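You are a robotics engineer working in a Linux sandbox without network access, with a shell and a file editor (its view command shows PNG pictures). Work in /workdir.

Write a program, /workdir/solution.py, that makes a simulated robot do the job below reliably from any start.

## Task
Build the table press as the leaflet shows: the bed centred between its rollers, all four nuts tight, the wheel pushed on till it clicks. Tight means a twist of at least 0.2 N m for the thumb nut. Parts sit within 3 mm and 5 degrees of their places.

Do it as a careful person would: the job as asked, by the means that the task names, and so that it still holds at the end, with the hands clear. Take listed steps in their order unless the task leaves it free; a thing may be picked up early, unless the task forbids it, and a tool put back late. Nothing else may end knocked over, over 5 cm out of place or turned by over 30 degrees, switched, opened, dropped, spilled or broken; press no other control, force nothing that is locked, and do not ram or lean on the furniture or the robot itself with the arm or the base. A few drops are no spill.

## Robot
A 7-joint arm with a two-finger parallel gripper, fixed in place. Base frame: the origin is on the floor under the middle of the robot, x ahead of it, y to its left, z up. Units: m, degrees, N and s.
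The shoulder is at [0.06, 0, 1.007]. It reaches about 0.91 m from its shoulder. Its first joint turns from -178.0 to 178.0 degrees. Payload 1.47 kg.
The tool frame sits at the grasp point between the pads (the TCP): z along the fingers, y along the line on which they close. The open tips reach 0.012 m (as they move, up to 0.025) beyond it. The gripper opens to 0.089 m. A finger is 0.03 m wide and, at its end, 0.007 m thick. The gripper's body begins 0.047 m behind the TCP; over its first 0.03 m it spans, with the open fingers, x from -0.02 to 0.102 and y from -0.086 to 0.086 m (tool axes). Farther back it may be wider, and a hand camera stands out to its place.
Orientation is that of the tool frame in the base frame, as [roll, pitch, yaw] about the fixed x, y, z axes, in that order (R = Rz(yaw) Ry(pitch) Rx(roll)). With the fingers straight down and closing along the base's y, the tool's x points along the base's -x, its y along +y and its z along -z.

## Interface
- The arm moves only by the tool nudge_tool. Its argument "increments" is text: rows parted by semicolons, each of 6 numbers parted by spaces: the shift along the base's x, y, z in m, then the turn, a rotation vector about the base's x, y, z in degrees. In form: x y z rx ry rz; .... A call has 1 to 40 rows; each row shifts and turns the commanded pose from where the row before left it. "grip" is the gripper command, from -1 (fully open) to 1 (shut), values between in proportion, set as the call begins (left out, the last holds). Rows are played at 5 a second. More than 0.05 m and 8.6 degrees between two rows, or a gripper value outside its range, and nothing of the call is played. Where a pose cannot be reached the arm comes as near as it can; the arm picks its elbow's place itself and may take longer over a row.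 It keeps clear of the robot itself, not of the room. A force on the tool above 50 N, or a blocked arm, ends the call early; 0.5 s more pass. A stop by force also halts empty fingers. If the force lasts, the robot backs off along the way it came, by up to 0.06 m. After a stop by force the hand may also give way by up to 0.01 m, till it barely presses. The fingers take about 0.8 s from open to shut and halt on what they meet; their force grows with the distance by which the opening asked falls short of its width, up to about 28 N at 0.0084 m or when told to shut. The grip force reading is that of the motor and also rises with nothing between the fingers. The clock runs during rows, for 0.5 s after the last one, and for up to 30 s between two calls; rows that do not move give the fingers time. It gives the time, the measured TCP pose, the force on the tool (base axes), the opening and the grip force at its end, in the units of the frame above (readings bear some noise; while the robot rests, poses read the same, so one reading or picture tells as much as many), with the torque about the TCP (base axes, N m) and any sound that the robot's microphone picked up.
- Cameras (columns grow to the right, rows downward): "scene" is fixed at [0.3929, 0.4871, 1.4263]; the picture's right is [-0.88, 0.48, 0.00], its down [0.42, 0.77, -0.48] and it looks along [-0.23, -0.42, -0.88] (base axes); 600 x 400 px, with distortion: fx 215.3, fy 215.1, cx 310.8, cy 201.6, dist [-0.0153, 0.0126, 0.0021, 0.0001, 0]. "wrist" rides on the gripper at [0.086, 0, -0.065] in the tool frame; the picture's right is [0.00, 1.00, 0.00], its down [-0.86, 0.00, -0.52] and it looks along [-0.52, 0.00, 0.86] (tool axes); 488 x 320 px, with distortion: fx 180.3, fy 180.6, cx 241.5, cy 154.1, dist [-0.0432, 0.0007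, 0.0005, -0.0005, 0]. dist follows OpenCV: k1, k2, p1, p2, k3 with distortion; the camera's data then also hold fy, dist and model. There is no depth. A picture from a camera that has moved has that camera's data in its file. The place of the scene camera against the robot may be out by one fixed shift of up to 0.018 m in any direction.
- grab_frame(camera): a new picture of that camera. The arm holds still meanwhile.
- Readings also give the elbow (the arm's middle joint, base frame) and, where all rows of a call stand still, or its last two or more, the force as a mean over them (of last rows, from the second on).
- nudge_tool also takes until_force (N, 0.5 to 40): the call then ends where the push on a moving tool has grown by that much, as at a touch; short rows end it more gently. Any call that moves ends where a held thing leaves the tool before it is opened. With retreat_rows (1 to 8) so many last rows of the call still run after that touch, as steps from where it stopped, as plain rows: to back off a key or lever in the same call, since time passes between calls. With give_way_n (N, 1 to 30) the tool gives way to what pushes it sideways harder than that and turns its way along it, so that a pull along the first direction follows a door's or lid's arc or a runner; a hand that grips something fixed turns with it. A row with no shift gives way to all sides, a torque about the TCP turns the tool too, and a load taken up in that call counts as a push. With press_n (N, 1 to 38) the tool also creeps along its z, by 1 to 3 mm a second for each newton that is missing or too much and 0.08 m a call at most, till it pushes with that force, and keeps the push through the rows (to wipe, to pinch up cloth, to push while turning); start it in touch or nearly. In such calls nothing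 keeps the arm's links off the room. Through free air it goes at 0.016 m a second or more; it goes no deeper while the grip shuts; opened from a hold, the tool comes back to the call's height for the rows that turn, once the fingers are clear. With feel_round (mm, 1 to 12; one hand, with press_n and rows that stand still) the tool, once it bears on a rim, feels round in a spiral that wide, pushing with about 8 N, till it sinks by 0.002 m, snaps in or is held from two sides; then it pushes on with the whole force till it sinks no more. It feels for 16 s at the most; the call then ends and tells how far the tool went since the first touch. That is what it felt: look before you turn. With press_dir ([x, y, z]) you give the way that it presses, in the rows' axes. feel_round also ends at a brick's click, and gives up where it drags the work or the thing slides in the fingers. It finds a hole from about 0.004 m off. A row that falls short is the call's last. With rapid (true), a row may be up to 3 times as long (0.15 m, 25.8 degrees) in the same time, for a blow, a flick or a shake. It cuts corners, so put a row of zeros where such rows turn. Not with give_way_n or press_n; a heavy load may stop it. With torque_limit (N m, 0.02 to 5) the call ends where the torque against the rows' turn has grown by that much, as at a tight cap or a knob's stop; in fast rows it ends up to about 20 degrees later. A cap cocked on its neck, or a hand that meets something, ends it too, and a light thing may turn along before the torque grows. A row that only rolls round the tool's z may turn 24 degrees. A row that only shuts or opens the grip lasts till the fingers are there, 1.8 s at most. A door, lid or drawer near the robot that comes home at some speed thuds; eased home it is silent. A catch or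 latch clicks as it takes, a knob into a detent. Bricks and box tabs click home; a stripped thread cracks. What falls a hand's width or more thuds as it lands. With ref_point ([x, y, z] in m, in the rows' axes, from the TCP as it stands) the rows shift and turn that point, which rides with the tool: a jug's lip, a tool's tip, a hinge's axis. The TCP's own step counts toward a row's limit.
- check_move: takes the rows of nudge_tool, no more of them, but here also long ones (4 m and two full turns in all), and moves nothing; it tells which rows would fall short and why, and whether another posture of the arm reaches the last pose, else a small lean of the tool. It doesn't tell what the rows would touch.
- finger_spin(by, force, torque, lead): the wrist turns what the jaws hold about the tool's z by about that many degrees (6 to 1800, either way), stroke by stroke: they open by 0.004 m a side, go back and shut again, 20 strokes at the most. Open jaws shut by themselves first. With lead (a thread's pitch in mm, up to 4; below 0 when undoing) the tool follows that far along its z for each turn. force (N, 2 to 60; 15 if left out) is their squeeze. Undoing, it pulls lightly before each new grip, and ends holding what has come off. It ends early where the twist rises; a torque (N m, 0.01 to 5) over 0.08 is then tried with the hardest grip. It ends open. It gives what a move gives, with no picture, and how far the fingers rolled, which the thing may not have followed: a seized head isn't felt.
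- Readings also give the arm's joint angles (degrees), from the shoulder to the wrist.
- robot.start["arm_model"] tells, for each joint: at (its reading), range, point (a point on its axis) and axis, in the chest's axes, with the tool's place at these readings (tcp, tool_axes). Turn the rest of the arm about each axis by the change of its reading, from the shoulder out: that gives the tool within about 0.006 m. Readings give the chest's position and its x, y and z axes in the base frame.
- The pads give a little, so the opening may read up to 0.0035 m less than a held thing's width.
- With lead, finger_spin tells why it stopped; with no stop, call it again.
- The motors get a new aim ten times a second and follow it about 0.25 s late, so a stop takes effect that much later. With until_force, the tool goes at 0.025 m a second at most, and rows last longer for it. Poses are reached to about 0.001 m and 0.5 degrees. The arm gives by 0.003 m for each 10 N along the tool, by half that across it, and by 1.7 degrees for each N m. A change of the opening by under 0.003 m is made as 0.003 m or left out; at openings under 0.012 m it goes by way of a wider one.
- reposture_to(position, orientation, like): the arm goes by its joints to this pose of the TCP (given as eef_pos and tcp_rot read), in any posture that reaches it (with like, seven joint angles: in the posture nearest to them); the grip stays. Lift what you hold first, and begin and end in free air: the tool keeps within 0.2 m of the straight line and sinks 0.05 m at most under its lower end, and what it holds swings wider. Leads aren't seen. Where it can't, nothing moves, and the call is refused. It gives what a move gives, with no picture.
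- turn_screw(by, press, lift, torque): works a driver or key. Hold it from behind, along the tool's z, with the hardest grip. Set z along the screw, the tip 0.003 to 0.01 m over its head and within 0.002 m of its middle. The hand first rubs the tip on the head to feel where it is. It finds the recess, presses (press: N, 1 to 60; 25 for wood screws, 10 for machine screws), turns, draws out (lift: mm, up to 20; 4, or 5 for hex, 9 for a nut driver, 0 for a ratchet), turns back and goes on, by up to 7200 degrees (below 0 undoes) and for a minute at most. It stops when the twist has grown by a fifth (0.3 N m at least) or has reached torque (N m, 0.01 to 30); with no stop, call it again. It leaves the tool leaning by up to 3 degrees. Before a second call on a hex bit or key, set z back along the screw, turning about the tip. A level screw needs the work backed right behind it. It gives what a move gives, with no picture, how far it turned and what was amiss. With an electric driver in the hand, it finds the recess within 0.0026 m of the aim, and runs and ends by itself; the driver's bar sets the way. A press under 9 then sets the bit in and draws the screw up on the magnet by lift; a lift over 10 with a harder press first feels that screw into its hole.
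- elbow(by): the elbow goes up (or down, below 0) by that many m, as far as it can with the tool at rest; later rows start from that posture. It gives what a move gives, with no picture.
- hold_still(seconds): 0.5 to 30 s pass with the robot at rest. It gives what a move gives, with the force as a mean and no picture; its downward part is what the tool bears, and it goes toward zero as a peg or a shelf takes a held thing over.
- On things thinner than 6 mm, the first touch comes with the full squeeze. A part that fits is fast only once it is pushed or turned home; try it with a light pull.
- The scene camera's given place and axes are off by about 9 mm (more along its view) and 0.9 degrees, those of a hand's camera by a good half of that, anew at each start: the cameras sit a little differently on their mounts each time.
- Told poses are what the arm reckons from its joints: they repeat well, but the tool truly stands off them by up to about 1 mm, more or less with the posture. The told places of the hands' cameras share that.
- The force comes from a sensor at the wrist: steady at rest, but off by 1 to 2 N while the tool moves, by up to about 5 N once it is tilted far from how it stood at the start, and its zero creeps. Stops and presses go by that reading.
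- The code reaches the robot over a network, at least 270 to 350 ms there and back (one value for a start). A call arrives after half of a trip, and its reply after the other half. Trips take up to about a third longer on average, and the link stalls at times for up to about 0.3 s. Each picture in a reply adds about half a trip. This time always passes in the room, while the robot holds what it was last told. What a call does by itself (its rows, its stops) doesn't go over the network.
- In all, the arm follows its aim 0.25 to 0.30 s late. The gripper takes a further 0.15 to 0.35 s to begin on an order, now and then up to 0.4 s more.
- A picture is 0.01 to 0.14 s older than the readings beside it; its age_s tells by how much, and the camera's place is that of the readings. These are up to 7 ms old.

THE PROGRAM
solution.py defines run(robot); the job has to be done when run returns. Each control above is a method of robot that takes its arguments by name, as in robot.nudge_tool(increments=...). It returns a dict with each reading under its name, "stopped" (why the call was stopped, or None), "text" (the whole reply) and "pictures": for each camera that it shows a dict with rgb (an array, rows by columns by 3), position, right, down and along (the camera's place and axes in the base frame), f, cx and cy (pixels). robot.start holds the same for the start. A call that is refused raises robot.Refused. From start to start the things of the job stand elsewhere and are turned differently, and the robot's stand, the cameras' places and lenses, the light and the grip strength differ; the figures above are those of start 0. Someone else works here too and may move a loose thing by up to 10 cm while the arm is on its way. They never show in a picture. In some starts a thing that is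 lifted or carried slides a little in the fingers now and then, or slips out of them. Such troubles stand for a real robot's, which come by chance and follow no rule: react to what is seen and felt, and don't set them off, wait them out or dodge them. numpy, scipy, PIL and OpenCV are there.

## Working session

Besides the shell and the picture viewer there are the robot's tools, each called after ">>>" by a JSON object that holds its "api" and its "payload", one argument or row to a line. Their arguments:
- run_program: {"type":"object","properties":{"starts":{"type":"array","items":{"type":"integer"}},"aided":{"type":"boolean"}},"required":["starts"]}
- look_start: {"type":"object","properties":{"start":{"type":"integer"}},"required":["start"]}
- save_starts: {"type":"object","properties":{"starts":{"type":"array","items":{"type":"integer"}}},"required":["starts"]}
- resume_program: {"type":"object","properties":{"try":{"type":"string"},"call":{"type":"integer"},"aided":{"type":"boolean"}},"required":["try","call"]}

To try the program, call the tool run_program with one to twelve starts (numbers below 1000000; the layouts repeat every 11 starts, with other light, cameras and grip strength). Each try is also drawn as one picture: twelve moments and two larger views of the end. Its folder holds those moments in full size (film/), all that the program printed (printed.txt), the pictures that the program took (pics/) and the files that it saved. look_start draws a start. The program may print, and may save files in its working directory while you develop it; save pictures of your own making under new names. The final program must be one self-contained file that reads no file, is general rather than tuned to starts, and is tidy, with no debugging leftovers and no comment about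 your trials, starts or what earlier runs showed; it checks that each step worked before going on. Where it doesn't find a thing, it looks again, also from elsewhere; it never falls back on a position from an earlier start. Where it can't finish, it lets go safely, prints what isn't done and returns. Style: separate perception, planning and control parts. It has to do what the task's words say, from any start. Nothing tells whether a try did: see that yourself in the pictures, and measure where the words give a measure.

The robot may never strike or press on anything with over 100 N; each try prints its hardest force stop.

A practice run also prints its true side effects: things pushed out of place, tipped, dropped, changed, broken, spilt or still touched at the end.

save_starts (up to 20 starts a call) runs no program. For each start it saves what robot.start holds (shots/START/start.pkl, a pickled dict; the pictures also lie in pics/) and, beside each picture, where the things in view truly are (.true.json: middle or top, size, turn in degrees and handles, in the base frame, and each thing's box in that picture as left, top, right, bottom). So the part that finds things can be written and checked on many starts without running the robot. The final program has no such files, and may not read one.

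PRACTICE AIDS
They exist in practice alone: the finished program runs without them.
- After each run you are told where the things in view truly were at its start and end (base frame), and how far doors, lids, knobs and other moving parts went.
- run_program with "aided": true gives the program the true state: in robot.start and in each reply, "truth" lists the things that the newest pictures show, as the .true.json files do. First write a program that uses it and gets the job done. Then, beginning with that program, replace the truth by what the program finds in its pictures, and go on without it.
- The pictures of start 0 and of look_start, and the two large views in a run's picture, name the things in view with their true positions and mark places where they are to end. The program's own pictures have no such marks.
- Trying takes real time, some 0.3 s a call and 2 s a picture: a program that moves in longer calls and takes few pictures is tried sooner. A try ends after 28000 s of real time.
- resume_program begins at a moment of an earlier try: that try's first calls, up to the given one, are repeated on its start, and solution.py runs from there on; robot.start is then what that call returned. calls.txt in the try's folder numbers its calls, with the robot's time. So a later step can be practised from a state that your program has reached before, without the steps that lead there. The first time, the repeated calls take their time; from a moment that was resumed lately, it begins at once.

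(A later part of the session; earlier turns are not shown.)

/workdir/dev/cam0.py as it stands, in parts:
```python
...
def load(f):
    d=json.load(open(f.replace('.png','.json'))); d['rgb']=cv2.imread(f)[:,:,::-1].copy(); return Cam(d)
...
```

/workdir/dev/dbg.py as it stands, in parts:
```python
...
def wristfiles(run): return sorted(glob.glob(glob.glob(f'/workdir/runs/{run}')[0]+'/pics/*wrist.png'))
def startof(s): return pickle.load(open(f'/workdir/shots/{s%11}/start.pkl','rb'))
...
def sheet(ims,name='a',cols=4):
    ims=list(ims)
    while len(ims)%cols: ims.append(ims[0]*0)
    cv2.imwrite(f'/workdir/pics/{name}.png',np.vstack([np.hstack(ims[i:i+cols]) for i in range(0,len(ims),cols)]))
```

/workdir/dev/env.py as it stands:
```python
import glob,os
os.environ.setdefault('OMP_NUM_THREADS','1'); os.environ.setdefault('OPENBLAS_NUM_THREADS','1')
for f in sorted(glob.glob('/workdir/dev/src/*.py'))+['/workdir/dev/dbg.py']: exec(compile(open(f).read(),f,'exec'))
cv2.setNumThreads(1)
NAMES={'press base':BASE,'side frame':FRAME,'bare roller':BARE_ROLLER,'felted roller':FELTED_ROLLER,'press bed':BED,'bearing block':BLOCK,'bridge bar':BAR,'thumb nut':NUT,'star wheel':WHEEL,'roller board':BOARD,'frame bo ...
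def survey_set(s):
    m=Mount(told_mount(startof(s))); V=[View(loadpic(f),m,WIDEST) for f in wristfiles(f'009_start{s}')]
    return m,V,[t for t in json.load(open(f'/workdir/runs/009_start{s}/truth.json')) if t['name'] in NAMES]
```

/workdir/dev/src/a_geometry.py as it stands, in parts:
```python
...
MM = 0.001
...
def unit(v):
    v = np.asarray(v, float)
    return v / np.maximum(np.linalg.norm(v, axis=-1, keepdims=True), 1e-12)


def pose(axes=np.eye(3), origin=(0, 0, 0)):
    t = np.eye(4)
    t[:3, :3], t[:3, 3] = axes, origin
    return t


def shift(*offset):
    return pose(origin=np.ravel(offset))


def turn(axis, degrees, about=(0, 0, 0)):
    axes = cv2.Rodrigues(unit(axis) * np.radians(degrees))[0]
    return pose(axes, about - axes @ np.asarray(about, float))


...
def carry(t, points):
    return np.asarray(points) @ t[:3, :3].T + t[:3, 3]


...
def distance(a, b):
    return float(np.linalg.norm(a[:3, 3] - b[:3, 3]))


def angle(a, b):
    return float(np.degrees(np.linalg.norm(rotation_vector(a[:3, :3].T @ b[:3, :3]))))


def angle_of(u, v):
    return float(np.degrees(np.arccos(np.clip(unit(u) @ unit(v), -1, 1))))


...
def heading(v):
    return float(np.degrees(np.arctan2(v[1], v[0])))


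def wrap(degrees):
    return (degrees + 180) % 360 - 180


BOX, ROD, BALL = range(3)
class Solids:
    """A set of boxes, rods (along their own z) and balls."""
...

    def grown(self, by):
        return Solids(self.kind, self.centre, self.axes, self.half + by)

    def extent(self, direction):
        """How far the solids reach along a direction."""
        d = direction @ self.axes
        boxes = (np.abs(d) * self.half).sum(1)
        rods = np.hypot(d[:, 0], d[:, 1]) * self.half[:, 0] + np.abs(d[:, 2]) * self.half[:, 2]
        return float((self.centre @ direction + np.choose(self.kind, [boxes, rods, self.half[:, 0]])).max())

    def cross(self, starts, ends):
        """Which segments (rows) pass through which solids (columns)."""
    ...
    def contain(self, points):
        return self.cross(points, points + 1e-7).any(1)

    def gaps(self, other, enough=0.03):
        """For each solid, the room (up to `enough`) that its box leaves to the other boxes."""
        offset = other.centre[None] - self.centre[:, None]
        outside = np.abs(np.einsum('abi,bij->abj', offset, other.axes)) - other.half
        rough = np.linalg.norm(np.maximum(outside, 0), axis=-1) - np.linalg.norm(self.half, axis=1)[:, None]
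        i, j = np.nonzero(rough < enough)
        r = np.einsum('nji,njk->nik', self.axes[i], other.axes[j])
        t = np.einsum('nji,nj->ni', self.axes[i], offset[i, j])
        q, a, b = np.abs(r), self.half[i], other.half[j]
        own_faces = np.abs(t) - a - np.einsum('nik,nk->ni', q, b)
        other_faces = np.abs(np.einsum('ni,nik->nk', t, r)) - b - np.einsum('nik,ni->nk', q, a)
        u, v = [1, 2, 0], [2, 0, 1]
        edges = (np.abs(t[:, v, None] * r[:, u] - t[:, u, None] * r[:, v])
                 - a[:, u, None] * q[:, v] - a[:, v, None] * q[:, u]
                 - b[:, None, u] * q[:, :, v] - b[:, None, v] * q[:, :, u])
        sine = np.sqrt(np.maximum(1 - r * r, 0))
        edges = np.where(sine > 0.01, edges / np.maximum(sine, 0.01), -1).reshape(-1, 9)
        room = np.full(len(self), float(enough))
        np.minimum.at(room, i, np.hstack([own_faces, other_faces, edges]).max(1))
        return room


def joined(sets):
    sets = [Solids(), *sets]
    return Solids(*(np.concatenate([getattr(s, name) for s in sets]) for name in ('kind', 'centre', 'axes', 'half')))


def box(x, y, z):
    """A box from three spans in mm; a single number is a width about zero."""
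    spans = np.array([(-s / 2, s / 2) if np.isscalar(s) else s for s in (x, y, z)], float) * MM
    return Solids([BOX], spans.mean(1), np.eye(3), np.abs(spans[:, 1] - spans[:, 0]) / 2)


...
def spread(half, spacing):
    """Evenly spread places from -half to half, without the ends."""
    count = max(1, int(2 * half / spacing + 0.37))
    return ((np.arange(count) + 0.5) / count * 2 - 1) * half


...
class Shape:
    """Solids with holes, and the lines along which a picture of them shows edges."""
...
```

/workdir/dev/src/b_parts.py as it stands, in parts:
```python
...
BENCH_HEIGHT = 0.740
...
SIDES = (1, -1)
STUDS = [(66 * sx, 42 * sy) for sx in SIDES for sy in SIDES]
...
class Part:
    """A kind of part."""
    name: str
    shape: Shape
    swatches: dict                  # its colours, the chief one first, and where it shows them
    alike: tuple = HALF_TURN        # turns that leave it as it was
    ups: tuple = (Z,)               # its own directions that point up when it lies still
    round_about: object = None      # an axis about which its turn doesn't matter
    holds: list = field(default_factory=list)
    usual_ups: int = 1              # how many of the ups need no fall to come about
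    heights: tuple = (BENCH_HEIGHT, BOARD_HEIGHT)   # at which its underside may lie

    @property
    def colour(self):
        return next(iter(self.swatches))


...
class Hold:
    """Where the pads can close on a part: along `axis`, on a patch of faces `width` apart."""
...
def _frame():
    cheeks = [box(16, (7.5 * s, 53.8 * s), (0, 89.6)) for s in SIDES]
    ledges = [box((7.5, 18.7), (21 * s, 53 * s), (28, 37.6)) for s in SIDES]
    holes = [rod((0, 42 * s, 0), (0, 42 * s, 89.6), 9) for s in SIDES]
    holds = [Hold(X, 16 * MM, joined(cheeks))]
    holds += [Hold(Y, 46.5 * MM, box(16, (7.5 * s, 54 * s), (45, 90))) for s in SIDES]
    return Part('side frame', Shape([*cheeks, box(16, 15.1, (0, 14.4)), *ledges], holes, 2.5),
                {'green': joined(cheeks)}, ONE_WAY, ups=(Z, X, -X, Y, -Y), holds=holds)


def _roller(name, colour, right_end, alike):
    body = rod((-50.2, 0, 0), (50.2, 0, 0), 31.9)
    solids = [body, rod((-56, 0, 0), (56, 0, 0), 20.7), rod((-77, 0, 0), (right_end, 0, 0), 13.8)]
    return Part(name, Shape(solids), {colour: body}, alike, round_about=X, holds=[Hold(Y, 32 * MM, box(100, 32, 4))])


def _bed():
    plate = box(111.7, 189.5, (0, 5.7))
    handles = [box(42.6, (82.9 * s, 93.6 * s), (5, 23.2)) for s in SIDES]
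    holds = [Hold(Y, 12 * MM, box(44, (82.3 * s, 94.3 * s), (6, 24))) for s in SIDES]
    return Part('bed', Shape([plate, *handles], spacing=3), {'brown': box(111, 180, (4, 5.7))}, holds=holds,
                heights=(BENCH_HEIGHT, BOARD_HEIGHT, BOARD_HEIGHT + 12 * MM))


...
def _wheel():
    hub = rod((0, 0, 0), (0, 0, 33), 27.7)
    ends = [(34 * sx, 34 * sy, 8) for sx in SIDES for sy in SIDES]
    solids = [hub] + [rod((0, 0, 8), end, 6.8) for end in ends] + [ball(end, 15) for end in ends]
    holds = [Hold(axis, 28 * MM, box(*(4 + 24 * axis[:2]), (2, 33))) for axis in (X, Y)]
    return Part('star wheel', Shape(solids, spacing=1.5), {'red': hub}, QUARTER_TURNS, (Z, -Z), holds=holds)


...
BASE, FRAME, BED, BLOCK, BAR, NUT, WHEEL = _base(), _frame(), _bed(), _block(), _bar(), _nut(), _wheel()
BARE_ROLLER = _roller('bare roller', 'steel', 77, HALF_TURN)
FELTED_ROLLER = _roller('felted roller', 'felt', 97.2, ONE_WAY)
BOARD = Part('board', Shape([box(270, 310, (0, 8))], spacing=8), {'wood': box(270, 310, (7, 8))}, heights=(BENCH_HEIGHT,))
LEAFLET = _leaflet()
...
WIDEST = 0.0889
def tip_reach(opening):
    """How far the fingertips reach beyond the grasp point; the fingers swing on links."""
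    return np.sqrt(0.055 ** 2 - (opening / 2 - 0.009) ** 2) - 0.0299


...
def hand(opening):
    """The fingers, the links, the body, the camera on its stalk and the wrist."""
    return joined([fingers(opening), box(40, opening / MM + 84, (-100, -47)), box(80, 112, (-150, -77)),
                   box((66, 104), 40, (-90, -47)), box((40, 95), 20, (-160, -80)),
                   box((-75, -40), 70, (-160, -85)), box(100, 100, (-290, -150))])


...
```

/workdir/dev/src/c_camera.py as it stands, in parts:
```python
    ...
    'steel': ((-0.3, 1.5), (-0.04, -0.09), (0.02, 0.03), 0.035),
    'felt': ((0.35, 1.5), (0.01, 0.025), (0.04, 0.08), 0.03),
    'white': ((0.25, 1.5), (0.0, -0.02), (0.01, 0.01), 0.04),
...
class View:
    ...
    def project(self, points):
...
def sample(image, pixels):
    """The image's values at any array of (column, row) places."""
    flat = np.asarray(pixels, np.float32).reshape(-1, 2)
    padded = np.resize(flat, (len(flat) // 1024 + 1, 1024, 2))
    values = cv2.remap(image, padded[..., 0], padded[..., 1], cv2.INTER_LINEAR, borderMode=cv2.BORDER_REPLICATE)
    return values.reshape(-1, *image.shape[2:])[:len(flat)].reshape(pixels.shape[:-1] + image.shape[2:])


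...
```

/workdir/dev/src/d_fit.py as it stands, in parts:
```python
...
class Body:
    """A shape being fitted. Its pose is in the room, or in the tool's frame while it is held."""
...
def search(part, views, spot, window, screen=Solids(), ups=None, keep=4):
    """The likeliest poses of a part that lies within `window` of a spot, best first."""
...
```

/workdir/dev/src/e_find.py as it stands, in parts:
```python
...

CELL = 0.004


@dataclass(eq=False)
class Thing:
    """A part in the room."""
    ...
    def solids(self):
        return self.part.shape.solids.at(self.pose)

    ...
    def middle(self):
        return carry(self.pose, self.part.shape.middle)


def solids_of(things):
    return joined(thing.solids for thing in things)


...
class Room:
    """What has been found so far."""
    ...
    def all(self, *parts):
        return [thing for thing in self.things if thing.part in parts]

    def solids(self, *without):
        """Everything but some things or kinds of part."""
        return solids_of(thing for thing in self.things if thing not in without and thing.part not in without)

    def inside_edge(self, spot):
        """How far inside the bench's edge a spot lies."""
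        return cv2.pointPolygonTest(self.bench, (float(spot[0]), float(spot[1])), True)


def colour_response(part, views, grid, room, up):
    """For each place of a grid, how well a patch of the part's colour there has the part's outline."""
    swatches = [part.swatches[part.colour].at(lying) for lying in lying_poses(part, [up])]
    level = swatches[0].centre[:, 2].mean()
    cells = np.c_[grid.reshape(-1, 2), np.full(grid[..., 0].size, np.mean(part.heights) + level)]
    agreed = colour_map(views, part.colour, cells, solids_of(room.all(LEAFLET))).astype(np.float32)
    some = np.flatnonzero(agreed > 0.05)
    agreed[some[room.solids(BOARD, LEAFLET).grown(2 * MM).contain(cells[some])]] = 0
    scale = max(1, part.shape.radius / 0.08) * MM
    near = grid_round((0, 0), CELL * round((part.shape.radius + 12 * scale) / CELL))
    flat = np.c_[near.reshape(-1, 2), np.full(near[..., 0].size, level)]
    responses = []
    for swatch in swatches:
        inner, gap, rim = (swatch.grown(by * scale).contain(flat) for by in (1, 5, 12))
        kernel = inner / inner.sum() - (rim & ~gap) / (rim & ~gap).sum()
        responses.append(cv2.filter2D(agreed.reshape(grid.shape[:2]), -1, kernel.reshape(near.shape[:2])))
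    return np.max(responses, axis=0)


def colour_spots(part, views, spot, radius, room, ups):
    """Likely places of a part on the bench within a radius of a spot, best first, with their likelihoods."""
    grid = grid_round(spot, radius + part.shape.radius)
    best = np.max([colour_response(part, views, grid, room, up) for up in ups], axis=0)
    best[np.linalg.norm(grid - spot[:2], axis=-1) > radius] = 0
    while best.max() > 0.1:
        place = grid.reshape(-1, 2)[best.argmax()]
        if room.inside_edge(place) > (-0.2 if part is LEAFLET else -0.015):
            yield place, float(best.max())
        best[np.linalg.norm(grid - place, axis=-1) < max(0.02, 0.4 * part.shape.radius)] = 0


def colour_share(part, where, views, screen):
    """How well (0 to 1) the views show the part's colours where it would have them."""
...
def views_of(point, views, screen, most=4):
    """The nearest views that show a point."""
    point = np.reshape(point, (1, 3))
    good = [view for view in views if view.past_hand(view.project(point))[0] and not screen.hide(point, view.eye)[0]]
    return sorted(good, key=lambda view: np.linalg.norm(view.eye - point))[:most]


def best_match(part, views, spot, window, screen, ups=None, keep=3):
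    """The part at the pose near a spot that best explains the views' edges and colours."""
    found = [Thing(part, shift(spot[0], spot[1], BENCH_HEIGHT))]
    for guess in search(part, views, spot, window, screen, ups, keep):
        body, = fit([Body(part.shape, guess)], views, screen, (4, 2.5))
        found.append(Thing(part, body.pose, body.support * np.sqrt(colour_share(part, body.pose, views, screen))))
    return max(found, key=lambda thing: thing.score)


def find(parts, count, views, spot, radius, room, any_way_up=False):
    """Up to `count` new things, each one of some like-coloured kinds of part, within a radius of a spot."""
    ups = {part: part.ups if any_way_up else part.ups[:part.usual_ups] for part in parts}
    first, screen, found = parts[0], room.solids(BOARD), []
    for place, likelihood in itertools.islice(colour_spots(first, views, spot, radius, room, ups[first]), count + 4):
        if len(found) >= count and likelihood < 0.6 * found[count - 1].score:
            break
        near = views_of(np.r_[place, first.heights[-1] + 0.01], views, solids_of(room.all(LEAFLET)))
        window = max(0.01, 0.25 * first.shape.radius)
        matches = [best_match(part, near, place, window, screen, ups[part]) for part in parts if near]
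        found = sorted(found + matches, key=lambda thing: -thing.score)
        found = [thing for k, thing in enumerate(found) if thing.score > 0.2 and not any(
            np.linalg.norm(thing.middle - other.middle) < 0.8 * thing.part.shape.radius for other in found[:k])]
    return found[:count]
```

View /workdir/pics/a.png

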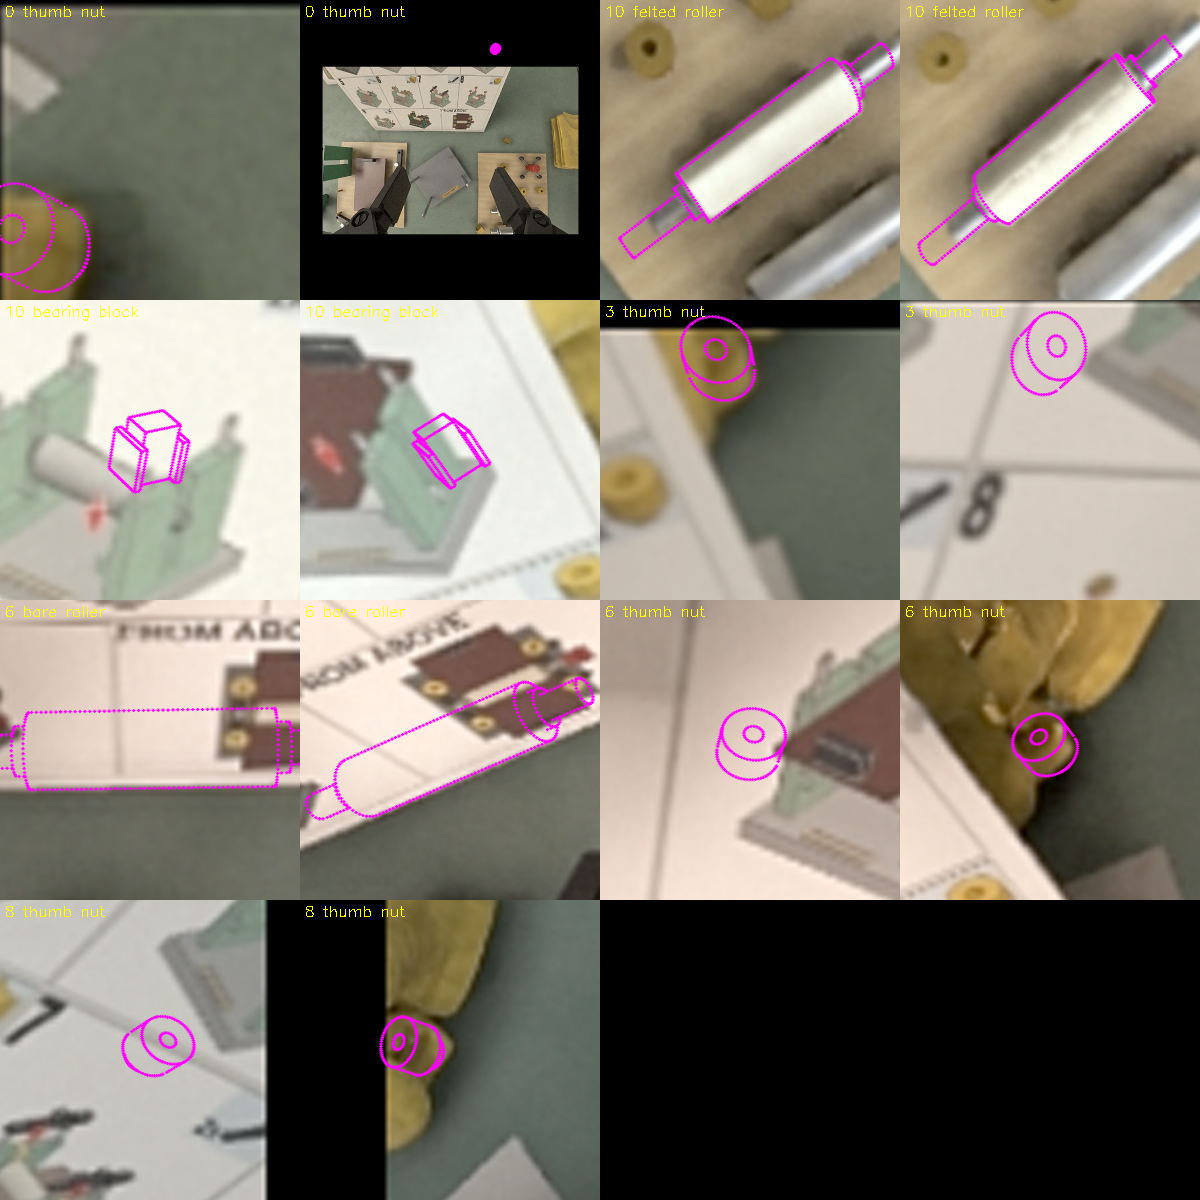

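```bash
cd /workdir/dev && python3 - <<'E'
s=open('src/e_find.py').read()
a=s.index("def find(")
s=s[:a]+'''def find(parts, count, views, spot, radius, room, any_way_up=False):
    """Up to `count` new things, each one of some like-coloured kinds of part, within a radius of a spot."""
    ups = {part: part.ups if any_way_up else part.ups[:part.usual_ups] for part in parts}
    first, screen, found = parts[0], room.solids(BOARD), []
    for place, likelihood in itertools.islice(colour_spots(first, views, spot, radius, room, ups[first]), count + 4):
        if len(found) >= count and likelihood < 0.5 * found[count - 1].score:
            break
        near = views_of(np.r_[place, first.heights[-1] + 0.01], views, solids_of(room.all(LEAFLET)))
        window = max(0.01, 0.25 * first.shape.radius)
        for part in parts if len(near) > 1 else ():
            thing = best_match(part, near, place, window, screen, ups[part])
            if thing.score > 0.2 and (part is BOARD or not screen.grown(4 * MM).contain(thing.solids.centre).any()):
                found.append(thing)
        found.sort(key=lambda thing: -thing.score)
        found = [thing for k, thing in enumerate(found) if not any(
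            np.linalg.norm(thing.middle - other.middle) < 0.8 * thing.part.shape.radius for other in found[:k])]
    return found[:count]
'''
s=s.replace("""        if room.inside_edge(place) > (-0.2 if part is LEAFLET else -0.015):
""","""        if part is LEAFLET or (room.inside_edge(place) > -0.015 and np.linalg.norm(place) < FARTHEST):
""").replace("CELL = 0.004\n","CELL = 0.004\nFARTHEST = 0.98\n")
s=s.replace("room.solids(BOARD, LEAFLET).grown(2 * MM)","(room.solids(BOARD, LEAFLET).grown(2 * MM) + solids_of(room.all(LEAFLET)).grown(12 * MM))")
s=s.replace("""    agreed[some[(room.solids(BOARD, LEAFLET).grown(2 * MM) + solids_of(room.all(LEAFLET)).grown(12 * MM)).contain(cells[some])]] = 0
""","""    taken = room.solids(BOARD).grown(2 * MM) + solids_of(room.all(LEAFLET)).grown(12 * MM)
    agreed[some[taken.contain(cells[some])]] = 0
""")
open('src/e_find.py','w').write(s)
s=open('src/b_parts.py').read()
s=s.replace("""    return Part(name, Shape(solids), {colour: body}, alike, round_about=X, holds""","""    swatches = {colour: body, 'steel': rod((80, 0, 0), (96, 0, 0), 13)} if right_end > 80 else {colour: body}
    return Part(name, Shape(solids), swatches, alike, round_about=X, holds""")
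open('src/b_parts.py','w').write(s)
s=open('t4.py').read()
s+='''    pickle.dump((m.place,m.neutral,K.bench,[(x.part.name,x.pose) for x in K.things]),open(f'room{s}.pkl','wb'))
'''
open('t4.py','w').write(s)
E
(python3 t4.py 0 1 2 3 4 5 > /tmp/l1.txt 2>&1 &  python3 t4.py 6 7 8 9 10 > /tmp/l2.txt 2>&1; wait; cat /tmp/l1.txt /tmp/l2.txt); python3 -c "
import pickle
d=pickle.load(open('/workdir/shots/0/start.pkl','rb')); print(d['arm_model']); print(d.keys())
for s in range(11):
    d=pickle.load(open(f'/workdir/shots/{s}/start.pkl','rb')); print(d['chest position'],d['eef_pos'],d['tcp_rot'],d['joint angles'])
"; cat runs/../../runs/009_start2/printed.txt 2>/dev/null | head -5; head -30 /workdir/runs/009_start2/calls.txt
```

```text
0 [0.54 0.52 0.82 1.26] 36s 
1 [0.53 0.43 0.8  1.22] 36s 
2 [0.58 0.47 0.68 1.25] 34s **thumb nut 0.43/2 | **thumb nut 0.42/2
3 [0.57 0.39 0.67 1.24] 36s 
4 [0.53 0.43 0.66 1.24] 34s **thumb nut 0.46/4
5 [0.52 0.49 0.75 1.23] 34s 
6 [0.46 0.43 0.71 1.32] 32s **thumb nut 0.45/241
7 [0.49 0.47 0.79 1.24] 36s 
8 [0.58 0.5  0.75 1.22] 38s **thumb nut 0.41/2
9 [0.51 0.48 0.62 1.24] 36s 
10 [0.57 0.4  0.79 1.22] 34s **felted roller 0.31/217
{'at': [65.86, -49.61, -44.63, 121.29, -32.66, 97.29, -151.44], 'range': [[-175.0, 175.0], [-116.0, 118.0], [-175.0, 175.0], [-3.0, 181.0], [-175.0, 175.0], [-95.0, 178.0], [-175.0, 175.0]], 'point': [[0.06, 0.0, 0.0], [0.06, 0.0, 0.0], [-0.0313, -0.2036, 0.1899], [0.0123, -0.1966, 0.2183], [0.3233, -0.0746, 0.3264], [0.3233, -0.0746, 0.3264], [0.39, -0.0383, 0.2294]], 'axis': [[0.0, 0.0, 1.0], [-0.9125, 0.409, 0.0], [-0.3116, -0.695, 0.648], [-0.4632, 0.7065, 0.5351], [0.8708, 0.475, 0.1267], [-0.4788, 0.8779, -0.0002], [-0.0001, -0.0003, -1.0]], 'slides': [False, False, False, False, False, False, False], 'tcp':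 [0.39, -0.0383, 0.0796], 'tool_axes': [[-1.0, -0.0008, 0.0001], [-0.0008, 1.0, -0.0003], [-0.0001, -0.0003, -1.0]]}
dict_keys(['stopped', 'text', 'time', 'eef_pos', 'tcp_rot', 'wrist_force', 'moment', 'gripper_width', 'gripper_force', 'joint angles', 'elbow', 'chest position', 'chest axes', 'pictures', 'arm_model'])
[-0.0001, 0.0, 1.0069] [0.3898, -0.0382, 1.0865] [180.0, 0.0, -179.9] [65.9, -49.6, -44.6, 121.3, -32.7, 97.3, -151.4]
[0.0, 0.0002, 1.0069] [0.3695, 0.1295, 1.1168] [180.0, 0.0, 179.9] [69.8, -33.7, -32.3, 116.9, -17.3, 92.5, -138.5]
[-0.0001, 0.0001, 1.0071] [0.377, 0.1062, 1.1048] [-180.0, 0.0, -179.9] [68.4, -35.7, -34.1, 119.3, -19.2, 91.3, -141.0]
[0.0001, 0.0, 1.007] [0.2499, 0.3647, 1.1516] [180.0, 0.0, 180.0] [62.0, -10.8, 0.4, 98.0, 0.1, 92.7, -117.6]
[-0.0, -0.0001, 1.0072] [0.4293, -0.0704, 1.129] [180.0, 0.0, -180.0] [-34.3, -19.8, 18.5, 109.0, 6.1, 89.8, 163.1]
[0.0, -0.0, 1.0069] [0.3575, 0.2941, 1.1213] [-180.0, 0.1, -179.9] [41.3, -10.8, 3.0, 103.2, 0.5, 87.5, -135.9]
[-0.0001, -0.0, 1.0068] [0.4142, 0.3362, 1.0569] [-179.9, 0.0, -179.9] [41.8, 1.8, 1.7, 100.1, -0.1, 78.2, -136.5]
[0.0001, -0.0, 1.007] [0.1572, 0.4215, 1.0737] [-180.0, 0.0, 180.0] [76.6, -9.0, 0.4, 109.2, 0.1, 79.9, -103.0]
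[0.0, -0.0001, 1.0071] [0.406, 0.0683, 1.1279] [-179.8, 0.0, -179.9] [83.6, -41.2, -45.4, 110.9, -28.5, 99.5, -138.9]
[0.0001, -0.0, 1.0069] [0.3859, 0.0682, 1.0694] [-180.0, 0.1, 180.0] [75.9, -45.0, -42.8, 125.0, -28.8, 91.1, -138.0]
[-0.0001, -0.0001, 1.007] [0.3799, 0.0441, 1.12] [-180.0, 0.0, -180.0] [80.5, -48.7, -41.7, 116.4, -30.7, 102.1, -137.1]
1 3.5 s reposture_to
2 4.8 s nudge_tool
3 5.2 s grab_frame
4 7.2 s nudge_tool
5 7.6 s grab_frame
6 9.7 s nudge_tool
7 10.1 s grab_frame
8 12.7 s nudge_tool
9 13.0 s grab_frame
10 15.9 s nudge_tool
11 16.3 s grab_frame
12 18.5 s nudge_tool
13 18.9 s grab_frame
14 21.9 s nudge_tool
15 22.2 s grab_frame
16 24.3 s nudge_tool
17 24.6 s grab_frame
18 26.9 s nudge_tool
19 27.2 s grab_frame
20 30.9 s nudge_tool
21 33.3 s nudge_tool
22 33.6 s grab_frame
23 37.0 s nudge_tool
24 37.4 s grab_frame
25 40.0 s nudge_tool
26 40.3 s grab_frame
27 42.3 s nudge_tool
28 42.7 s grab_frame
29 46.1 s nudge_tool
30 46.6 s grab_frame
```

```bash
cd /workdir/dev && cat >> env.py <<'E'
PARTS={p.name:p for p in NAMES.values()}
def room_of(s):
    m,V,th=survey_set(s); m.place,m.neutral,bench,L=pickle.load(open(f'/workdir/dev/room{s}.pkl','rb'))
    return m,V,th,Room(bench,[Thing(PARTS[n],T) for n,T in L])
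E
cat > t5.py <<'E'
exec(open('/workdir/dev/env.py').read())
m,V,th,K=room_of(10); V=V[1:10]; K.things=[t for t in K.things if t.part in (LEAFLET,BASE,BOARD,BED,FRAME,WHEEL)]
P=FELTED_ROLLER; c=np.array([t for t in th if t['name']=='felted roller'][0]['centre']); print(c)
for p,l in itertools.islice(colour_spots(P,V,np.array([0.4,0.4]),0.6,K,P.ups),4):
    near=views_of(np.r_[p,0.758],V,Solids()); print(p,l)
    for g in search(P,near,p,0.022,K.solids(BOARD),keep=3):
        b,=fit([Body(P.shape,g)],near,K.solids(BOARD),(4,2.5)); print('   ',carry(b.pose,P.shape.middle),heading(b.pose[:3,0]),b.support,colour_share(P,b.pose,near,K.solids(BOARD)))
v=views_of(c,V,Solids())[0]; u=v.project(c+np.outer(np.linspace(-0.012,0.012,9),[0.7,-0.7,0])); print(sample(v.tones,u)-m.neutral)
E
python3 t5.py
```

```text
[0.581 0.048 0.764]
[0.59  0.042] 0.4580222964286804
    [0.5816 0.0476 0.7621] -44.787182291139025 0.3153525330798346 0.6278199519449501
    [0.5674 0.0617 0.7613] 135.1765740726237 0.53650719236694 0.24839895278015586
    [0.5673 0.0338 0.7617] -24.15633975505625 0.23018054558380768 0.14792201631278293
[0.722 0.414] 0.44866734743118286
    [0.6981 0.3925 0.7464] -137.5714456585717 0.3391909066044199 0.8296459899177595
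    [0.6981 0.3925 0.7482] 41.7942907918967 0.35384809426357006 0.8263342218546517
    [0.6918 0.4109 0.7676] -112.04138393328904 0.15410685064178722 0.5214695181110967
[0.562 0.066] 0.40544891357421875
    [0.5817 0.0477 0.7623] -44.76271581273852 0.41075216075193083 0.6177780670416074
    [0.5676 0.0615 0.7627] 134.97313153127502 0.3922401634455303 0.26689138270681273
    [0.5544 0.0438 0.7658] 158.4284488017627 0.24760113778760764 0.16699840552213824
[0.534 0.766] 0.40540334582328796
    [0.5177 0.794  0.7467] -37.85536707967637 0.26980641401007693 0.7313415509790515
    [0.5279 0.7611 0.7609] 136.08082614274284 0.3048934136771192 0.8593151287889402
    [0.5282 0.7584 0.7569] 117.78748289439571 0.3345971306638958 0.3692047724942325
[[ 0.7749 -0.018   0.0147]
 [ 0.7877 -0.0226  0.0106]
 [ 0.7914 -0.0211  0.0063]
 [ 0.7926 -0.0206  0.0066]
 [ 0.782  -0.0239  0.014 ]
 [ 0.7807 -0.016   0.016 ]
 [ 0.7748 -0.0188  0.0168]
 [ 0.7856 -0.0229  0.0166]
 [ 0.7873 -0.0208  0.0136]]
```

```bash
cd /workdir/dev && python3 - <<'E'
s=open('src/c_camera.py').read()
s=s.replace("'felt': ((0.35, 1.5), (0.01, 0.025), (0.04, 0.08), 0.03)","'felt': ((0.35, 1.5), (-0.01, 0.015), (0.04, 0.08), 0.03)")
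open('src/c_camera.py','w').write(s)
s=open('src/e_find.py').read()
s=s.replace("(part is BOARD or not screen.grown(4 * MM).contain(thing.solids.centre).any())","(part is BOARD or thing.solids.gaps(screen).min() > -7 * MM)")
s=s.replace("views, screen, (4, 2.5))","views, screen, (5, 3.5, 2.5))")
open('src/e_find.py','w').write(s)
s=open('src/a_geometry.py').read()
s=s.replace('''    def grown(self, by):''','''    def at_each(self, poses):
        centres = np.einsum('pij,sj->psi', poses[:, :3, :3], self.centre) + poses[:, None, :3, 3]
        count = len(poses)
        return Solids(np.tile(self.kind, count), centres, poses[:, None, :3, :3] @ self.axes, np.tile(self.half, (count, 1)))

    def boxed(self):
        """The same solids with each thick rod as the four slabs of an octagon."""
        thick = (self.kind == ROD) & (self.half[:, 0] > 9 * MM)
        rods = self[thick]
        return self[~thick] + joined(
            Solids(rods.kind * 0, rods.centre, rods.axes @ turn(Z, a)[:3, :3], rods.half * [1, 0.415, 1])
            for a in (0, 45, 90, 135))

    def grown(self, by):''')
a=s.index("        offset = other.centre[None]"); b=s.index("        q, a, b = np.abs(r)")
s=s[:a]+'''        local = (self.centre @ np.hstack([*other.axes, np.zeros((3, 0))])).reshape(len(self), -1, 3)
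        outside = np.maximum(np.abs(local - np.einsum('bi,bij->bj', other.centre, other.axes)) - other.half, 0)
        near = (np.linalg.norm(self.half, axis=1) + enough) ** 2
        i, j = np.nonzero(np.einsum('abj,abj->ab', outside, outside) < near[:, None])
        r = np.swapaxes(self.axes[i], 1, 2) @ other.axes[j]
        t = np.einsum('nji,nj->ni', self.axes[i], other.centre[j] - self.centre[i])
'''+s[b:]
open('src/a_geometry.py','w').write(s)
s=open('src/b_parts.py').read()
s=s.replace('''    usual_ups: int = 1 ''','''    weight: float = 0.1             # kg, roughly
    usual_ups: int = 1 ''')
s=s.replace("ups=(Z, X, -X, Y, -Y), holds=holds)","ups=(Z, X, -X, Y, -Y), holds=holds, weight=0.5)")
s=s.replace("holds=[Hold(Y, 32 * MM, box(100, 32, 4))])","holds=[Hold(Y, 32 * MM, box(100, 32, 2))], weight=0.7)")
s=s.replace("holds=holds,\n                heights","holds=holds, weight=0.3,\n                heights")
s=s.replace("(Z, -Z), holds=holds)","(Z, -Z), holds=holds, weight=0.2)")
open('src/b_parts.py','w').write(s)
E
cat > src/f_plan.py <<'E'


# =============================================================================
# 3. Planning
# =============================================================================

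BENCH = box(4000, 4000, (-200, 0)).at(shift(0, 0, BENCH_HEIGHT))
CRUISING_HEIGHT = BENCH_HEIGHT + 0.165      # things are carried above all that may stand on the bench
BACK_OFF = 0.05                             # from where the hand goes straight in to a grasp
NEAR_MISS = 1.2 * MM                        # the least room that the fingers may leave
UNREACHABLE = 1000.0


def obstacles(room, *without):
    return BENCH + room.solids(*without).boxed()


def room_left(solids, poses, others, enough=0.03):
    """The room that some solids leave to others at each of many poses."""
    poses = np.reshape(poses, (-1, 4, 4))
    return solids.at_each(poses).gaps(others, enough).reshape(len(poses), -1).min(1)


class Kinematics:
    """The arm with its elbow up, in the upright plane through the shoulder and the wrist."""

    def __init__(self, model, chest, tool):
        self.home, self.limits, self.tool = np.array(model['at']), np.array(model['range']), tool
        self.points, self.axes = carry(chest, model['point']), unit(model['axis']) @ chest[:3, :3].T
        self.shoulder = self.points[0]

    def chain(self, angles):
        """For rows of joint angles: the tool's poses, and the joints' places and axes."""
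        turned = np.radians(np.reshape(angles, (-1, 7)) - self.home)[..., None, None]
        motion, points, axes = np.tile(np.eye(4), (len(turned), 1, 1)), [], []
        for k, (point, axis) in enumerate(zip(self.points, self.axes)):
            points.append(motion[:, :3, :3] @ point + motion[:, :3, 3])
            axes.append(motion[:, :3, :3] @ axis)
            spin = np.zeros((4, 4))
            spin[:3, :3] = np.cross(np.eye(3), axis)
            spin[:3, 3] = np.cross(point, axis)
            motion = motion @ (np.eye(4) + np.sin(turned[:, k]) * spin + (1 - np.cos(turned[:, k])) * (spin @ spin))
        return motion @ self.tool, np.stack(points, 1), np.stack(axes, 1)

    def solve(self, tools):
        """Joint angles for tool poses, and how awkward each posture is."""
        tools = np.reshape(tools, (-1, 4, 4))
        wrist = tools[:, :3, 3] - 0.25 * tools[:, :3, 2] - self.shoulder
        facing = np.degrees(np.arctan2(wrist[:, 1], wrist[:, 0]))
        roll = np.degrees(np.arctan2(tools[:, 1, 0] + tools[:, 0, 1], tools[:, 0, 0] - tools[:, 1, 1]))
        angles = np.tile([0.0, 15, 0, 85, 0, 70, 0], (len(tools), 1))
        angles[:, 0], angles[:, 6] = facing, wrap(facing - roll)
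        free = [0, 1, 3, 4, 5, 6]
        for _ in range(16):
            reached, points, axes = self.chain(angles)
            swing = np.cross(reached[:, :3, :3], tools[:, :3, :3], axis=1).sum(2) / 2
            miss = np.c_[tools[:, :3, 3] - reached[:, :3, 3], 0.3 * swing]
            effect = np.concatenate([np.cross(axes, reached[:, None, :3, 3] - points), 0.3 * axes], 2)[:, free]
            step = np.degrees(np.linalg.solve(effect @ np.swapaxes(effect, 1, 2) + 1e-4 * np.eye(6), effect @ miss[..., None]))[..., 0]
            angles[:, free] += step / np.maximum(np.abs(step).max(1, keepdims=True) / 25, 1)
        angles[:, 6] = wrap(angles[:, 6])
        elbow, twisted, bent, rolled = angles[:, 3], np.abs(angles[:, 4]), angles[:, 5], np.abs(angles[:, 6])
        excess = np.array([(70 - elbow) / 35, (twisted - 40) / 40, (40 - bent) / 25, (bent - 125) / 25, (rolled - 100) / 45])
        lean = np.degrees(np.arccos(np.clip(-tools[:, 2, 2], -1, 1)))
        awkward = (np.maximum(excess, 0) ** 2).sum(0) + (lean / 45) ** 2
        possible = ((np.linalg.norm(miss, axis=1) < 0.2 * MM) & (elbow > 36) & (bent > 12) & (rolled < 165)
                    & (angles > self.limits[:, 0] + 5).all(1) & (angles < self.limits[:, 1] - 5).all(1))
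        return angles, np.where(possible, awkward, UNREACHABLE)

    def forearm_room(self, angles, others):
        """The room that the forearm and the wrist's bend leave, for rows of joint angles."""
        _, points, axes = self.chain(angles)
        along, across = axes[:, 4], axes[:, 5]
        wrists = np.tile(np.eye(4), (len(points), 1, 1))
        wrists[:, :3] = np.stack([np.cross(across, along), across, along, points[:, 4]], -1)
        return room_left(box(100, 100, (-380, 0)) + box(110, 150, 110), wrists, others)

    def outward(self, point):
        return unit((point - self.shoulder) * [1, 1, 0])


# ---- paths ----

def lowest(solids, tool):
    return -solids.at(tool).extent(-Z)


def joint_path(arm, start, goal, step=0.04, degrees=7.5):
    """Joint angles from one posture to another, easing in and out."""
    tools = arm.chain(np.linspace(start, goal, 6))[0]
    size = sum(max(distance(a, b) / step, angle(a, b) / degrees) for a, b in zip(tools, tools[1:]))
    shares = (1 - np.cos(np.linspace(0, np.pi, int(1.7 * size) + 3))) / 2
    return start + shares[:, None] * (goal - start)


def plan_route(arm, start, goal, body, others):
    """Legs, each as rows of joint angles, along which the hand and its load clear everything; or None."""
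    def raised(tool, extra, inward):
        rise = max(CRUISING_HEIGHT - lowest(body, tool), 0) + extra
        return shift(rise * Z - inward * arm.outward(tool[:3, 3])) @ tool

    def clear(a, b, margin):
        rows = joint_path(arm, a, b, 0.02, 5)
        return min(room_left(body, arm.chain(rows)[0], others).min(), arm.forearm_room(rows, others).min()) >= margin

    detours = [(0, 0), (0, 0.04), (0.04, 0.09), (0.08, 0.16), (0.14, 0.24)]
    ends = []
    for tool in (start, goal):
        (here, *above), awkward = arm.solve([tool] + [raised(tool, *detour) for detour in detours])
        margin = min(0.015, 0.7 * room_left(body, tool, others)[0] - 1 * MM, 0.7 * arm.forearm_room(here, others)[0] - 1 * MM)
        ends.append((here, margin, [(k, a) for k, a in enumerate(above) if awkward[k + 1] < UNREACHABLE]))
    (first, first_margin, ups), (last, last_margin, downs) = ends
    if distance(start, goal) < 0.2 and clear(first, last, min(first_margin, last_margin)):
        return [joint_path(arm, first, last)]
    ups = [(k, up) for k, up in ups if clear(first, up, first_margin)]
    downs = [(k, down) for k, down in downs if clear(down, last, last_margin)]
    for (_, up), (_, down) in sorted(itertools.product(ups, downs), key=lambda pair: pair[0][0] + pair[1][0]):
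        if clear(up, down, 0.022):
            stops = [first, up, down, last]
            return [joint_path(arm, a, b) for a, b in zip(stops, stops[1:]) if np.abs(a - b).max() > 0.05]
    return None


# ---- viewpoints ----

def tool_facing(outward, lean, sway=0, roll=0):
    """The tool pointing down, leaning outward and sideways, with its camera rolled from the outer side."""
    side = np.cross(Z, outward)
    return turn(side, -lean) @ turn(outward, sway) @ turn(Z, roll) @ pose(np.c_[outward, -side, -Z])


def survey_poses(arm, mount, round_number):
    """Tool poses from which the camera sweeps the bench; later rounds look from elsewhere."""
    rings = [[(0.45, 27, range(10, 90, 25)), (0.62, 36, range(92, 0, -22))],
             [(0.52, 36, range(-25, 120, 24)), (0.66, 30, range(103, -20, -22))],
             [(0.45, 27, range(-110, 140, 30)), (0.62, 36, range(125, -120, -30))]][round_number]
    poses = []
    for radius, lean, bearings in rings:
        for bearing in bearings:
            outward = turn(Z, bearing)[:3, 0]
            tool = tool_facing(outward, lean)
            eye = arm.shoulder * [1, 1, 0] + radius * outward + (BENCH_HEIGHT + 0.37) * Z
            poses.append(shift(eye - carry(tool, mount.place[:3, 3])) @ tool)
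    return poses


def viewpoints(arm, mount, point, span, body, others, count, avoid=()):
    """Tool poses from which the camera sees a point from well-spread sides."""
    outward, tools = arm.outward(point), []
    for lean, sway, roll, farther in itertools.product((-20, 0, 20, 40, 55), (-25, 0, 25), range(-120, 121, 30), (0, 0.05, 0.1)):
        tool = tool_facing(outward, lean, sway, roll)
        tools.append((shift(point - carry(tool @ mount.place, [0, -0.1 * span, span + farther])) @ tool, farther))
    tools, farther = (np.array(column) for column in zip(*tools))
    angles, awkward = arm.solve(tools)
    eyes = (tools @ mount.place)[:, :3, 3]
    sights = unit(eyes - point)
    cost = awkward + 14 * farther + 3 * np.maximum(0.6 - sights[:, 2], 0)
    good = np.flatnonzero(awkward < UNREACHABLE)
    good = good[room_left(body, tools[good], others) > 0.022]
    good = good[arm.forearm_room(angles[good], others) > 0.022]
    hidden = others.cross(point + 0.02 * sights[good], eyes[good])[:, ~others.grown(3 * MM).cross(point[None], point + 1e-7)[0]]
    cost[good] += 3 * hidden.any(1)
    chosen, taken = [], [unit(eye - point) for eye in avoid]
    while len(chosen) < min(count, len(good)):
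        apart = np.degrees(np.arccos(np.clip(sights[good] @ np.reshape(taken, (-1, 3)).T, -1, 1))).min(1, initial=50)
        preference = 0 if taken else 0.3 * np.abs(np.abs(angles[good, 6]) - 60) / 60
        chosen.append(good[(cost[good] + preference + 4 * (1 - apart / 50) ** 2).argmin()])
        taken.append(sights[chosen[-1]])
    return [tools[k] for k in sorted(chosen, key=lambda k: angles[k, 6])]


# ---- grasps ----

@dataclass(eq=False)
class GraspFamily:
    """Grasps that differ only in where the pads lie: the tool's poses in the part's frame, and their merits."""
    width: float
    tools: np.ndarray
    shallow: np.ndarray         # a cost for a short bite
    lever: np.ndarray           # from the middle of the contact to the middle of the part
    span: np.ndarray            # of the contact


def opened(width, gap=4 * MM):
    return round(min(width + 2 * gap, WIDEST), 4)


def going_in(tools):
    """Poses along the hand's straight way in to each of some grasps."""
    return np.array([tools @ shift(0, 0, -back) for back in (0, 0.012, 0.03, BACK_OFF)])


@functools.lru_cache(None)
def grasp_families(part):
    families, own = [], part.shape.solids.boxed()
    for hold, side, slant in itertools.product(part.holds, SIDES, range(0, 360, 15)):
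        ahead = turn(hold.axis, slant)[:3, :3] @ -Z
        axes = np.c_[np.cross(side * hold.axis, ahead), side * hold.axis, ahead]
        spots = np.vstack([centre + list(itertools.product(*(spread(h, 1.5 * MM) for h in half * (1 - hold.axis))))
                           for centre, half in zip(hold.patch.centre, hold.patch.half)]) @ axes
        across, level, deep = spots.T
        rows = []
        for x, bite in itertools.product(across.mean() + np.arange(-48, 49, 4) * MM, np.r_[4:13:1.5, 15:34:4] * MM):
            under = np.abs(across - x) < 14 * MM
            tip = deep[under].min(initial=1) + bite
            touched = spots[under & (deep < tip - 1 * MM)]
            if len(touched) >= 6:
                tool = pose(axes, axes @ [x, level.mean(), tip - tip_reach(hold.width)])
                aside = (touched[:, 0].mean() - x) / (12 * MM)
                rows.append((tool, (5 * MM / bite) ** 2 + 0.3 * aside ** 2, part.shape.middle - axes @ touched.mean(0),
                             np.linalg.norm(touched.std(0))))
        tools, shallow, lever, span = (np.array(column) for column in zip(*rows))
        fits = room_left(hand(opened(hold.width)), going_in(tools), own, 0.003).reshape(4, -1).min(0) > NEAR_MISS
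        fits &= room_left(hand(opened(hold.width, 1 * MM)), tools, own, 0.003) > 0.5 * MM
        if fits.any():
            families.append(GraspFamily(hold.width, tools[fits], shallow[fits], lever[fits], span[fits]))
    return families


def equal_poses(part, where, round_about=None):
    """All the poses, in steps of 15 degrees for what is round, that place a part as one pose does."""
    axis = part.round_about if round_about is None else round_about
    if axis is None:
        return np.array([where @ t for t in part.alike])
    flips = [t for t in part.alike if angle_of(t[:3, :3] @ axis, axis) > 90] + [pose()]
    return np.array([where @ t @ turn(axis, a) for t in flips for a in range(0, 360, 15)])


@dataclass(eq=False)
class Station:
    """Where a part is taken or put: its equal poses, and the straight way along which it leaves or comes."""
    poses: np.ndarray
    way: np.ndarray
    others: Solids

    def __post_init__(self):
        self.known = {}

    def reachable(self, arm, families):
        """For each family of grasps, the poses that the arm can serve, as (awkwardness, index), best first."""
        middles = np.array([family.tools[np.argmin(family.shallow / family.span)] for family in families])
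        tools = self.poses[None] @ middles[:, None]
        downward = np.nonzero(tools[..., 2, 2] < -0.3)
        awkward = np.full(tools.shape[:2], UNREACHABLE)
        if len(downward[0]):
            awkward[downward] = arm.solve(tools[downward])[1]
        return [sorted((cost, k) for k, cost in enumerate(row) if cost < UNREACHABLE) for row in awkward]

    def costs(self, part, family, k):
        """What each grasp of a family costs at one of the poses, for lack of room and for the twist of the weight."""
        if (family, k) not in self.known:
            where = self.poses[k]
            tools = where @ family.tools
            spare = room_left(hand(opened(family.width)), tools, self.others, 0.005)
            free = np.flatnonzero(spare > NEAR_MISS)
            if len(free):
                poses = [*going_in(tools[free])[1:], *(shift(self.way * share) @ tools[free] for share in (0.3, 0.6, 1))]
                along = room_left(hand(opened(family.width)), np.array(poses), self.others, 0.005).reshape(len(poses), -1)
                spare[free] = np.minimum(spare[free], along.min(0))
            lever = np.abs(np.cross(family.lever, where[2, :3]) @ family.tools[0, :3, 1])
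            twisting = (0.15 + part.weight) * (lever + 4 * MM) / family.span
            self.known[family, k] = np.where(spare > NEAR_MISS, twisting + 0.4 * (1 - spare / 0.005) ** 2, UNREACHABLE)
        return self.known[family, k]

    def serves(self, arm, tool):
        """Whether the arm can go in to a grasp and along the way."""
        angles, awkward = arm.solve([tool, tool @ shift(0, 0, -BACK_OFF), shift(self.way) @ tool])
        return awkward.max() < UNREACHABLE and np.ptp(angles[:, 6]) < 90 and arm.forearm_room(angles, self.others).min() > 0.008


@dataclass(eq=False)
class Transfer:
    """How a part is taken from one pose to another."""
    cost: float
    width: float
    grasp: np.ndarray
    source: np.ndarray
    target: np.ndarray


def plan_transfer(arm, part, source, target, shunned=(), limit=30.0):
    """The best one grasp that serves two stations, but for tool poses that are shunned; or None."""
    families = grasp_families(part)
    options = [(take + put, family, i, j)
               for family, takes, puts in zip(families, source.reachable(arm, families), target.reachable(arm, families))
               for (take, i), (put, j) in itertools.product(takes, puts)]
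    best = None
    for awkward, family, i, j in sorted(options, key=lambda option: option[0]):
        if awkward > (best.cost - 0.3 if best else limit):
            break
        costs = awkward + family.shallow + source.costs(part, family, i)
        if costs.min() < (best.cost if best else limit):
            costs = costs + target.costs(part, family, j)
            for k in np.argsort(costs)[:4]:
                take, put = source.poses[i] @ family.tools[k], target.poses[j] @ family.tools[k]
                if (costs[k] < (best.cost if best else limit) and source.serves(arm, take) and target.serves(arm, put)
                        and not any(angle(take, tool) < 10 and distance(take, tool) < 0.01 for tool in shunned)):
                    best = Transfer(costs[k], family.width, family.tools[k], source.poses[i], target.poses[j])
    return best
E
cat > t6.py <<'E'
exec(open('/workdir/dev/env.py').read())
def arm_of(s):
    st=startof(s); return Kinematics(st['arm_model'],pose(np.transpose(st['chest axes']),st['chest position']),pose(Rotation.from_euler('xyz',st['tcp_rot'],degrees=True).as_matrix(),st['eef_pos']))
def at(x,y,z,yaw=0): return shift(x*MM,y*MM,z*MM)@turn(Z,yaw)
SEATS=[(FRAME,at(-66,0,13.7),0.125),(FRAME,at(66,0,13.7,180),0.125),(BARE_ROLLER,at(0,0,35.5),0.09),(BED,at(0,0,51.5),0.09),(FELTED_ROLLER,at(0,0,73.5),0.06)]+[(BLOCK,at(66*k,0,80.5),0.035) for k in SIDES]+[(BAR,at(66*k,0,104),0.035) for k in SIDES]+[(NUT,at(x,y,114),0.03) for x,y in STUDS]+[(WHEEL,at(80,0,73.5)@turn(Y,90),0.028)]
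for s in map(int,sys.argv[1:]):
    m,V,th,K=room_of(s); arm=arm_of(s); B=K.all(BASE)[0].pose; done=[]; out=[]
    for t in th:
        if t['name']=='bearing block':
            x=min(K.things,key=lambda x:np.linalg.norm(x.middle-t['centre']))
            if np.linalg.norm(x.middle-t['centre'])>0.02 or x.part is not BLOCK:
                if x.part is NUT and np.linalg.norm(x.middle-t['centre'])<0.02: K.things.remove(x)
                K.things.append(Thing(BLOCK,shift(t['centre'])@turn(Z,t['yaw'])@turn(X,t['tilt'])@shift(0,0,-0.011)))
    for P,seat,travel in SEATS:
        c=[x for x in K.all(P) if x not in done]
        if not c: continue
        x=c[0]; t0=time.time(); O=obstacles(K,x); way=B[:3,0] if P is WHEEL else Z
        tr=plan_transfer(arm,P,Station(equal_poses(P,x.pose),0.03*Z,O),Station(equal_poses(P,B@seat,Z if P is WHEEL else None),way*travel,O))
        if tr is None: out.append(f'{P.name} NONE r={np.linalg.norm(x.middle[:2]-[0.06,0]):.2f} up={x.pose[2,:3].round(1)}')
        else:
            q,a=arm.solve([tr.source@tr.grasp,tr.target@tr.grasp])
            out.append('%s c%.1f w%.0f %s lean %.0f/%.0f j7 %.0f/%.0f %.1fs'%(P.name.split()[-1][:5],tr.cost,tr.width*1e3,(carry(tr.grasp,[0,0,tip_reach(tr.width)])*1e3).round().astype(int),*[angle_of((T@tr.grasp)[:3,2],-Z) for T in (tr.source,tr.target)],*q[:,6],time.time()-t0))
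        x.pose=B@seat; done.append(x)
    print(s,'\n   '.join(out))
E
python3 t6.py 9 3
```

```text
9 frame c0.4 w16 [ 0  0 58] lean 0/0 j7 35/103 2.9s
   frame c1.9 w16 [ 0 -7 72] lean 30/30 j7 -92/-48 0.2s
   rolle c3.6 w32 [ 12   0 -12] lean 3/0 j7 60/14 7.1s
   bed c0.5 w12 [ 0 88  8] lean 0/0 j7 -58/23 1.5s
   rolle c1.6 w32 [ 12   0 -12] lean 1/0 j7 -119/15 2.2s
   bearing block NONE r=0.47 up=[ 1. -0. -0.]
   block c3.5 w23 [ 0 -5 13] lean 33/45 j7 113/63 0.2s
   bar c1.0 w15 [ 0  0 14] lean 2/0 j7 -71/17 1.5s
   bar c1.0 w15 [ 0  0 14] lean 1/0 j7 -73/13 0.2s
   nut c0.8 w26 [0 0 4] lean 1/0 j7 57/-78 1.7s
   nut c0.8 w26 [0 0 4] lean 0/0 j7 -15/-69 1.2s
   nut c0.9 w26 [0 0 4] lean 1/0 j7 50/-80 1.3s
   nut c0.9 w26 [0 0 4] lean 1/0 j7 36/-73 1.2s
   wheel c5.2 w28 [ 0  8 15] lean 45/60 j7 113/-87 1.8s
3 frame c1.6 w16 [ 0  5 75] lean 23/30 j7 -113/49 0.3s
   frame c0.8 w16 [ 0  4 62] lean 15/15 j7 61/97 0.3s
   rolle c3.6 w32 [-12   0  11] lean 3/0 j7 52/-9 5.3s
   bed c0.5 w12 [ 0 88  8] lean 0/0 j7 -70/-18 0.3s
   rolle c1.6 w32 [ 12   0 -10] lean 5/0 j7 48/-9 1.0s
   block c1.4 w23 [ 0  0 14] lean 17/15 j7 63/97 0.5s
   bearing block NONE r=0.59 up=[ 1.  -0.1 -0. ]
   bar c0.9 w15 [ 0  0 14] lean 1/0 j7 -81/-9 0.4s
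   bridge bar NONE r=0.42 up=[ 1. -0.  0.]
   nut c0.8 w26 [0 0 4] lean 1/0 j7 4/85 1.3s
   nut c0.9 w26 [0 0 4] lean 1/0 j7 -56/78 1.4s
   nut c0.8 w26 [0 0 4] lean 0/0 j7 74/84 1.3s
   nut c0.9 w26 [0 0 4] lean 1/0 j7 13/74 1.3s
   star wheel NONE r=0.72 up=[0. 0. 1.]
```

```bash
cd /workdir/dev && cat > t1.py <<'E'
exec(open('/workdir/dev/env.py').read())
fs=wristfiles('008_start9')
ims=[cv2.imread(fs[i]) for i in (15,16,17,18,20,22,23,25,44)]
sheet(ims,cols=3)
E
python3 t1.py
```

```text
(no output)
```

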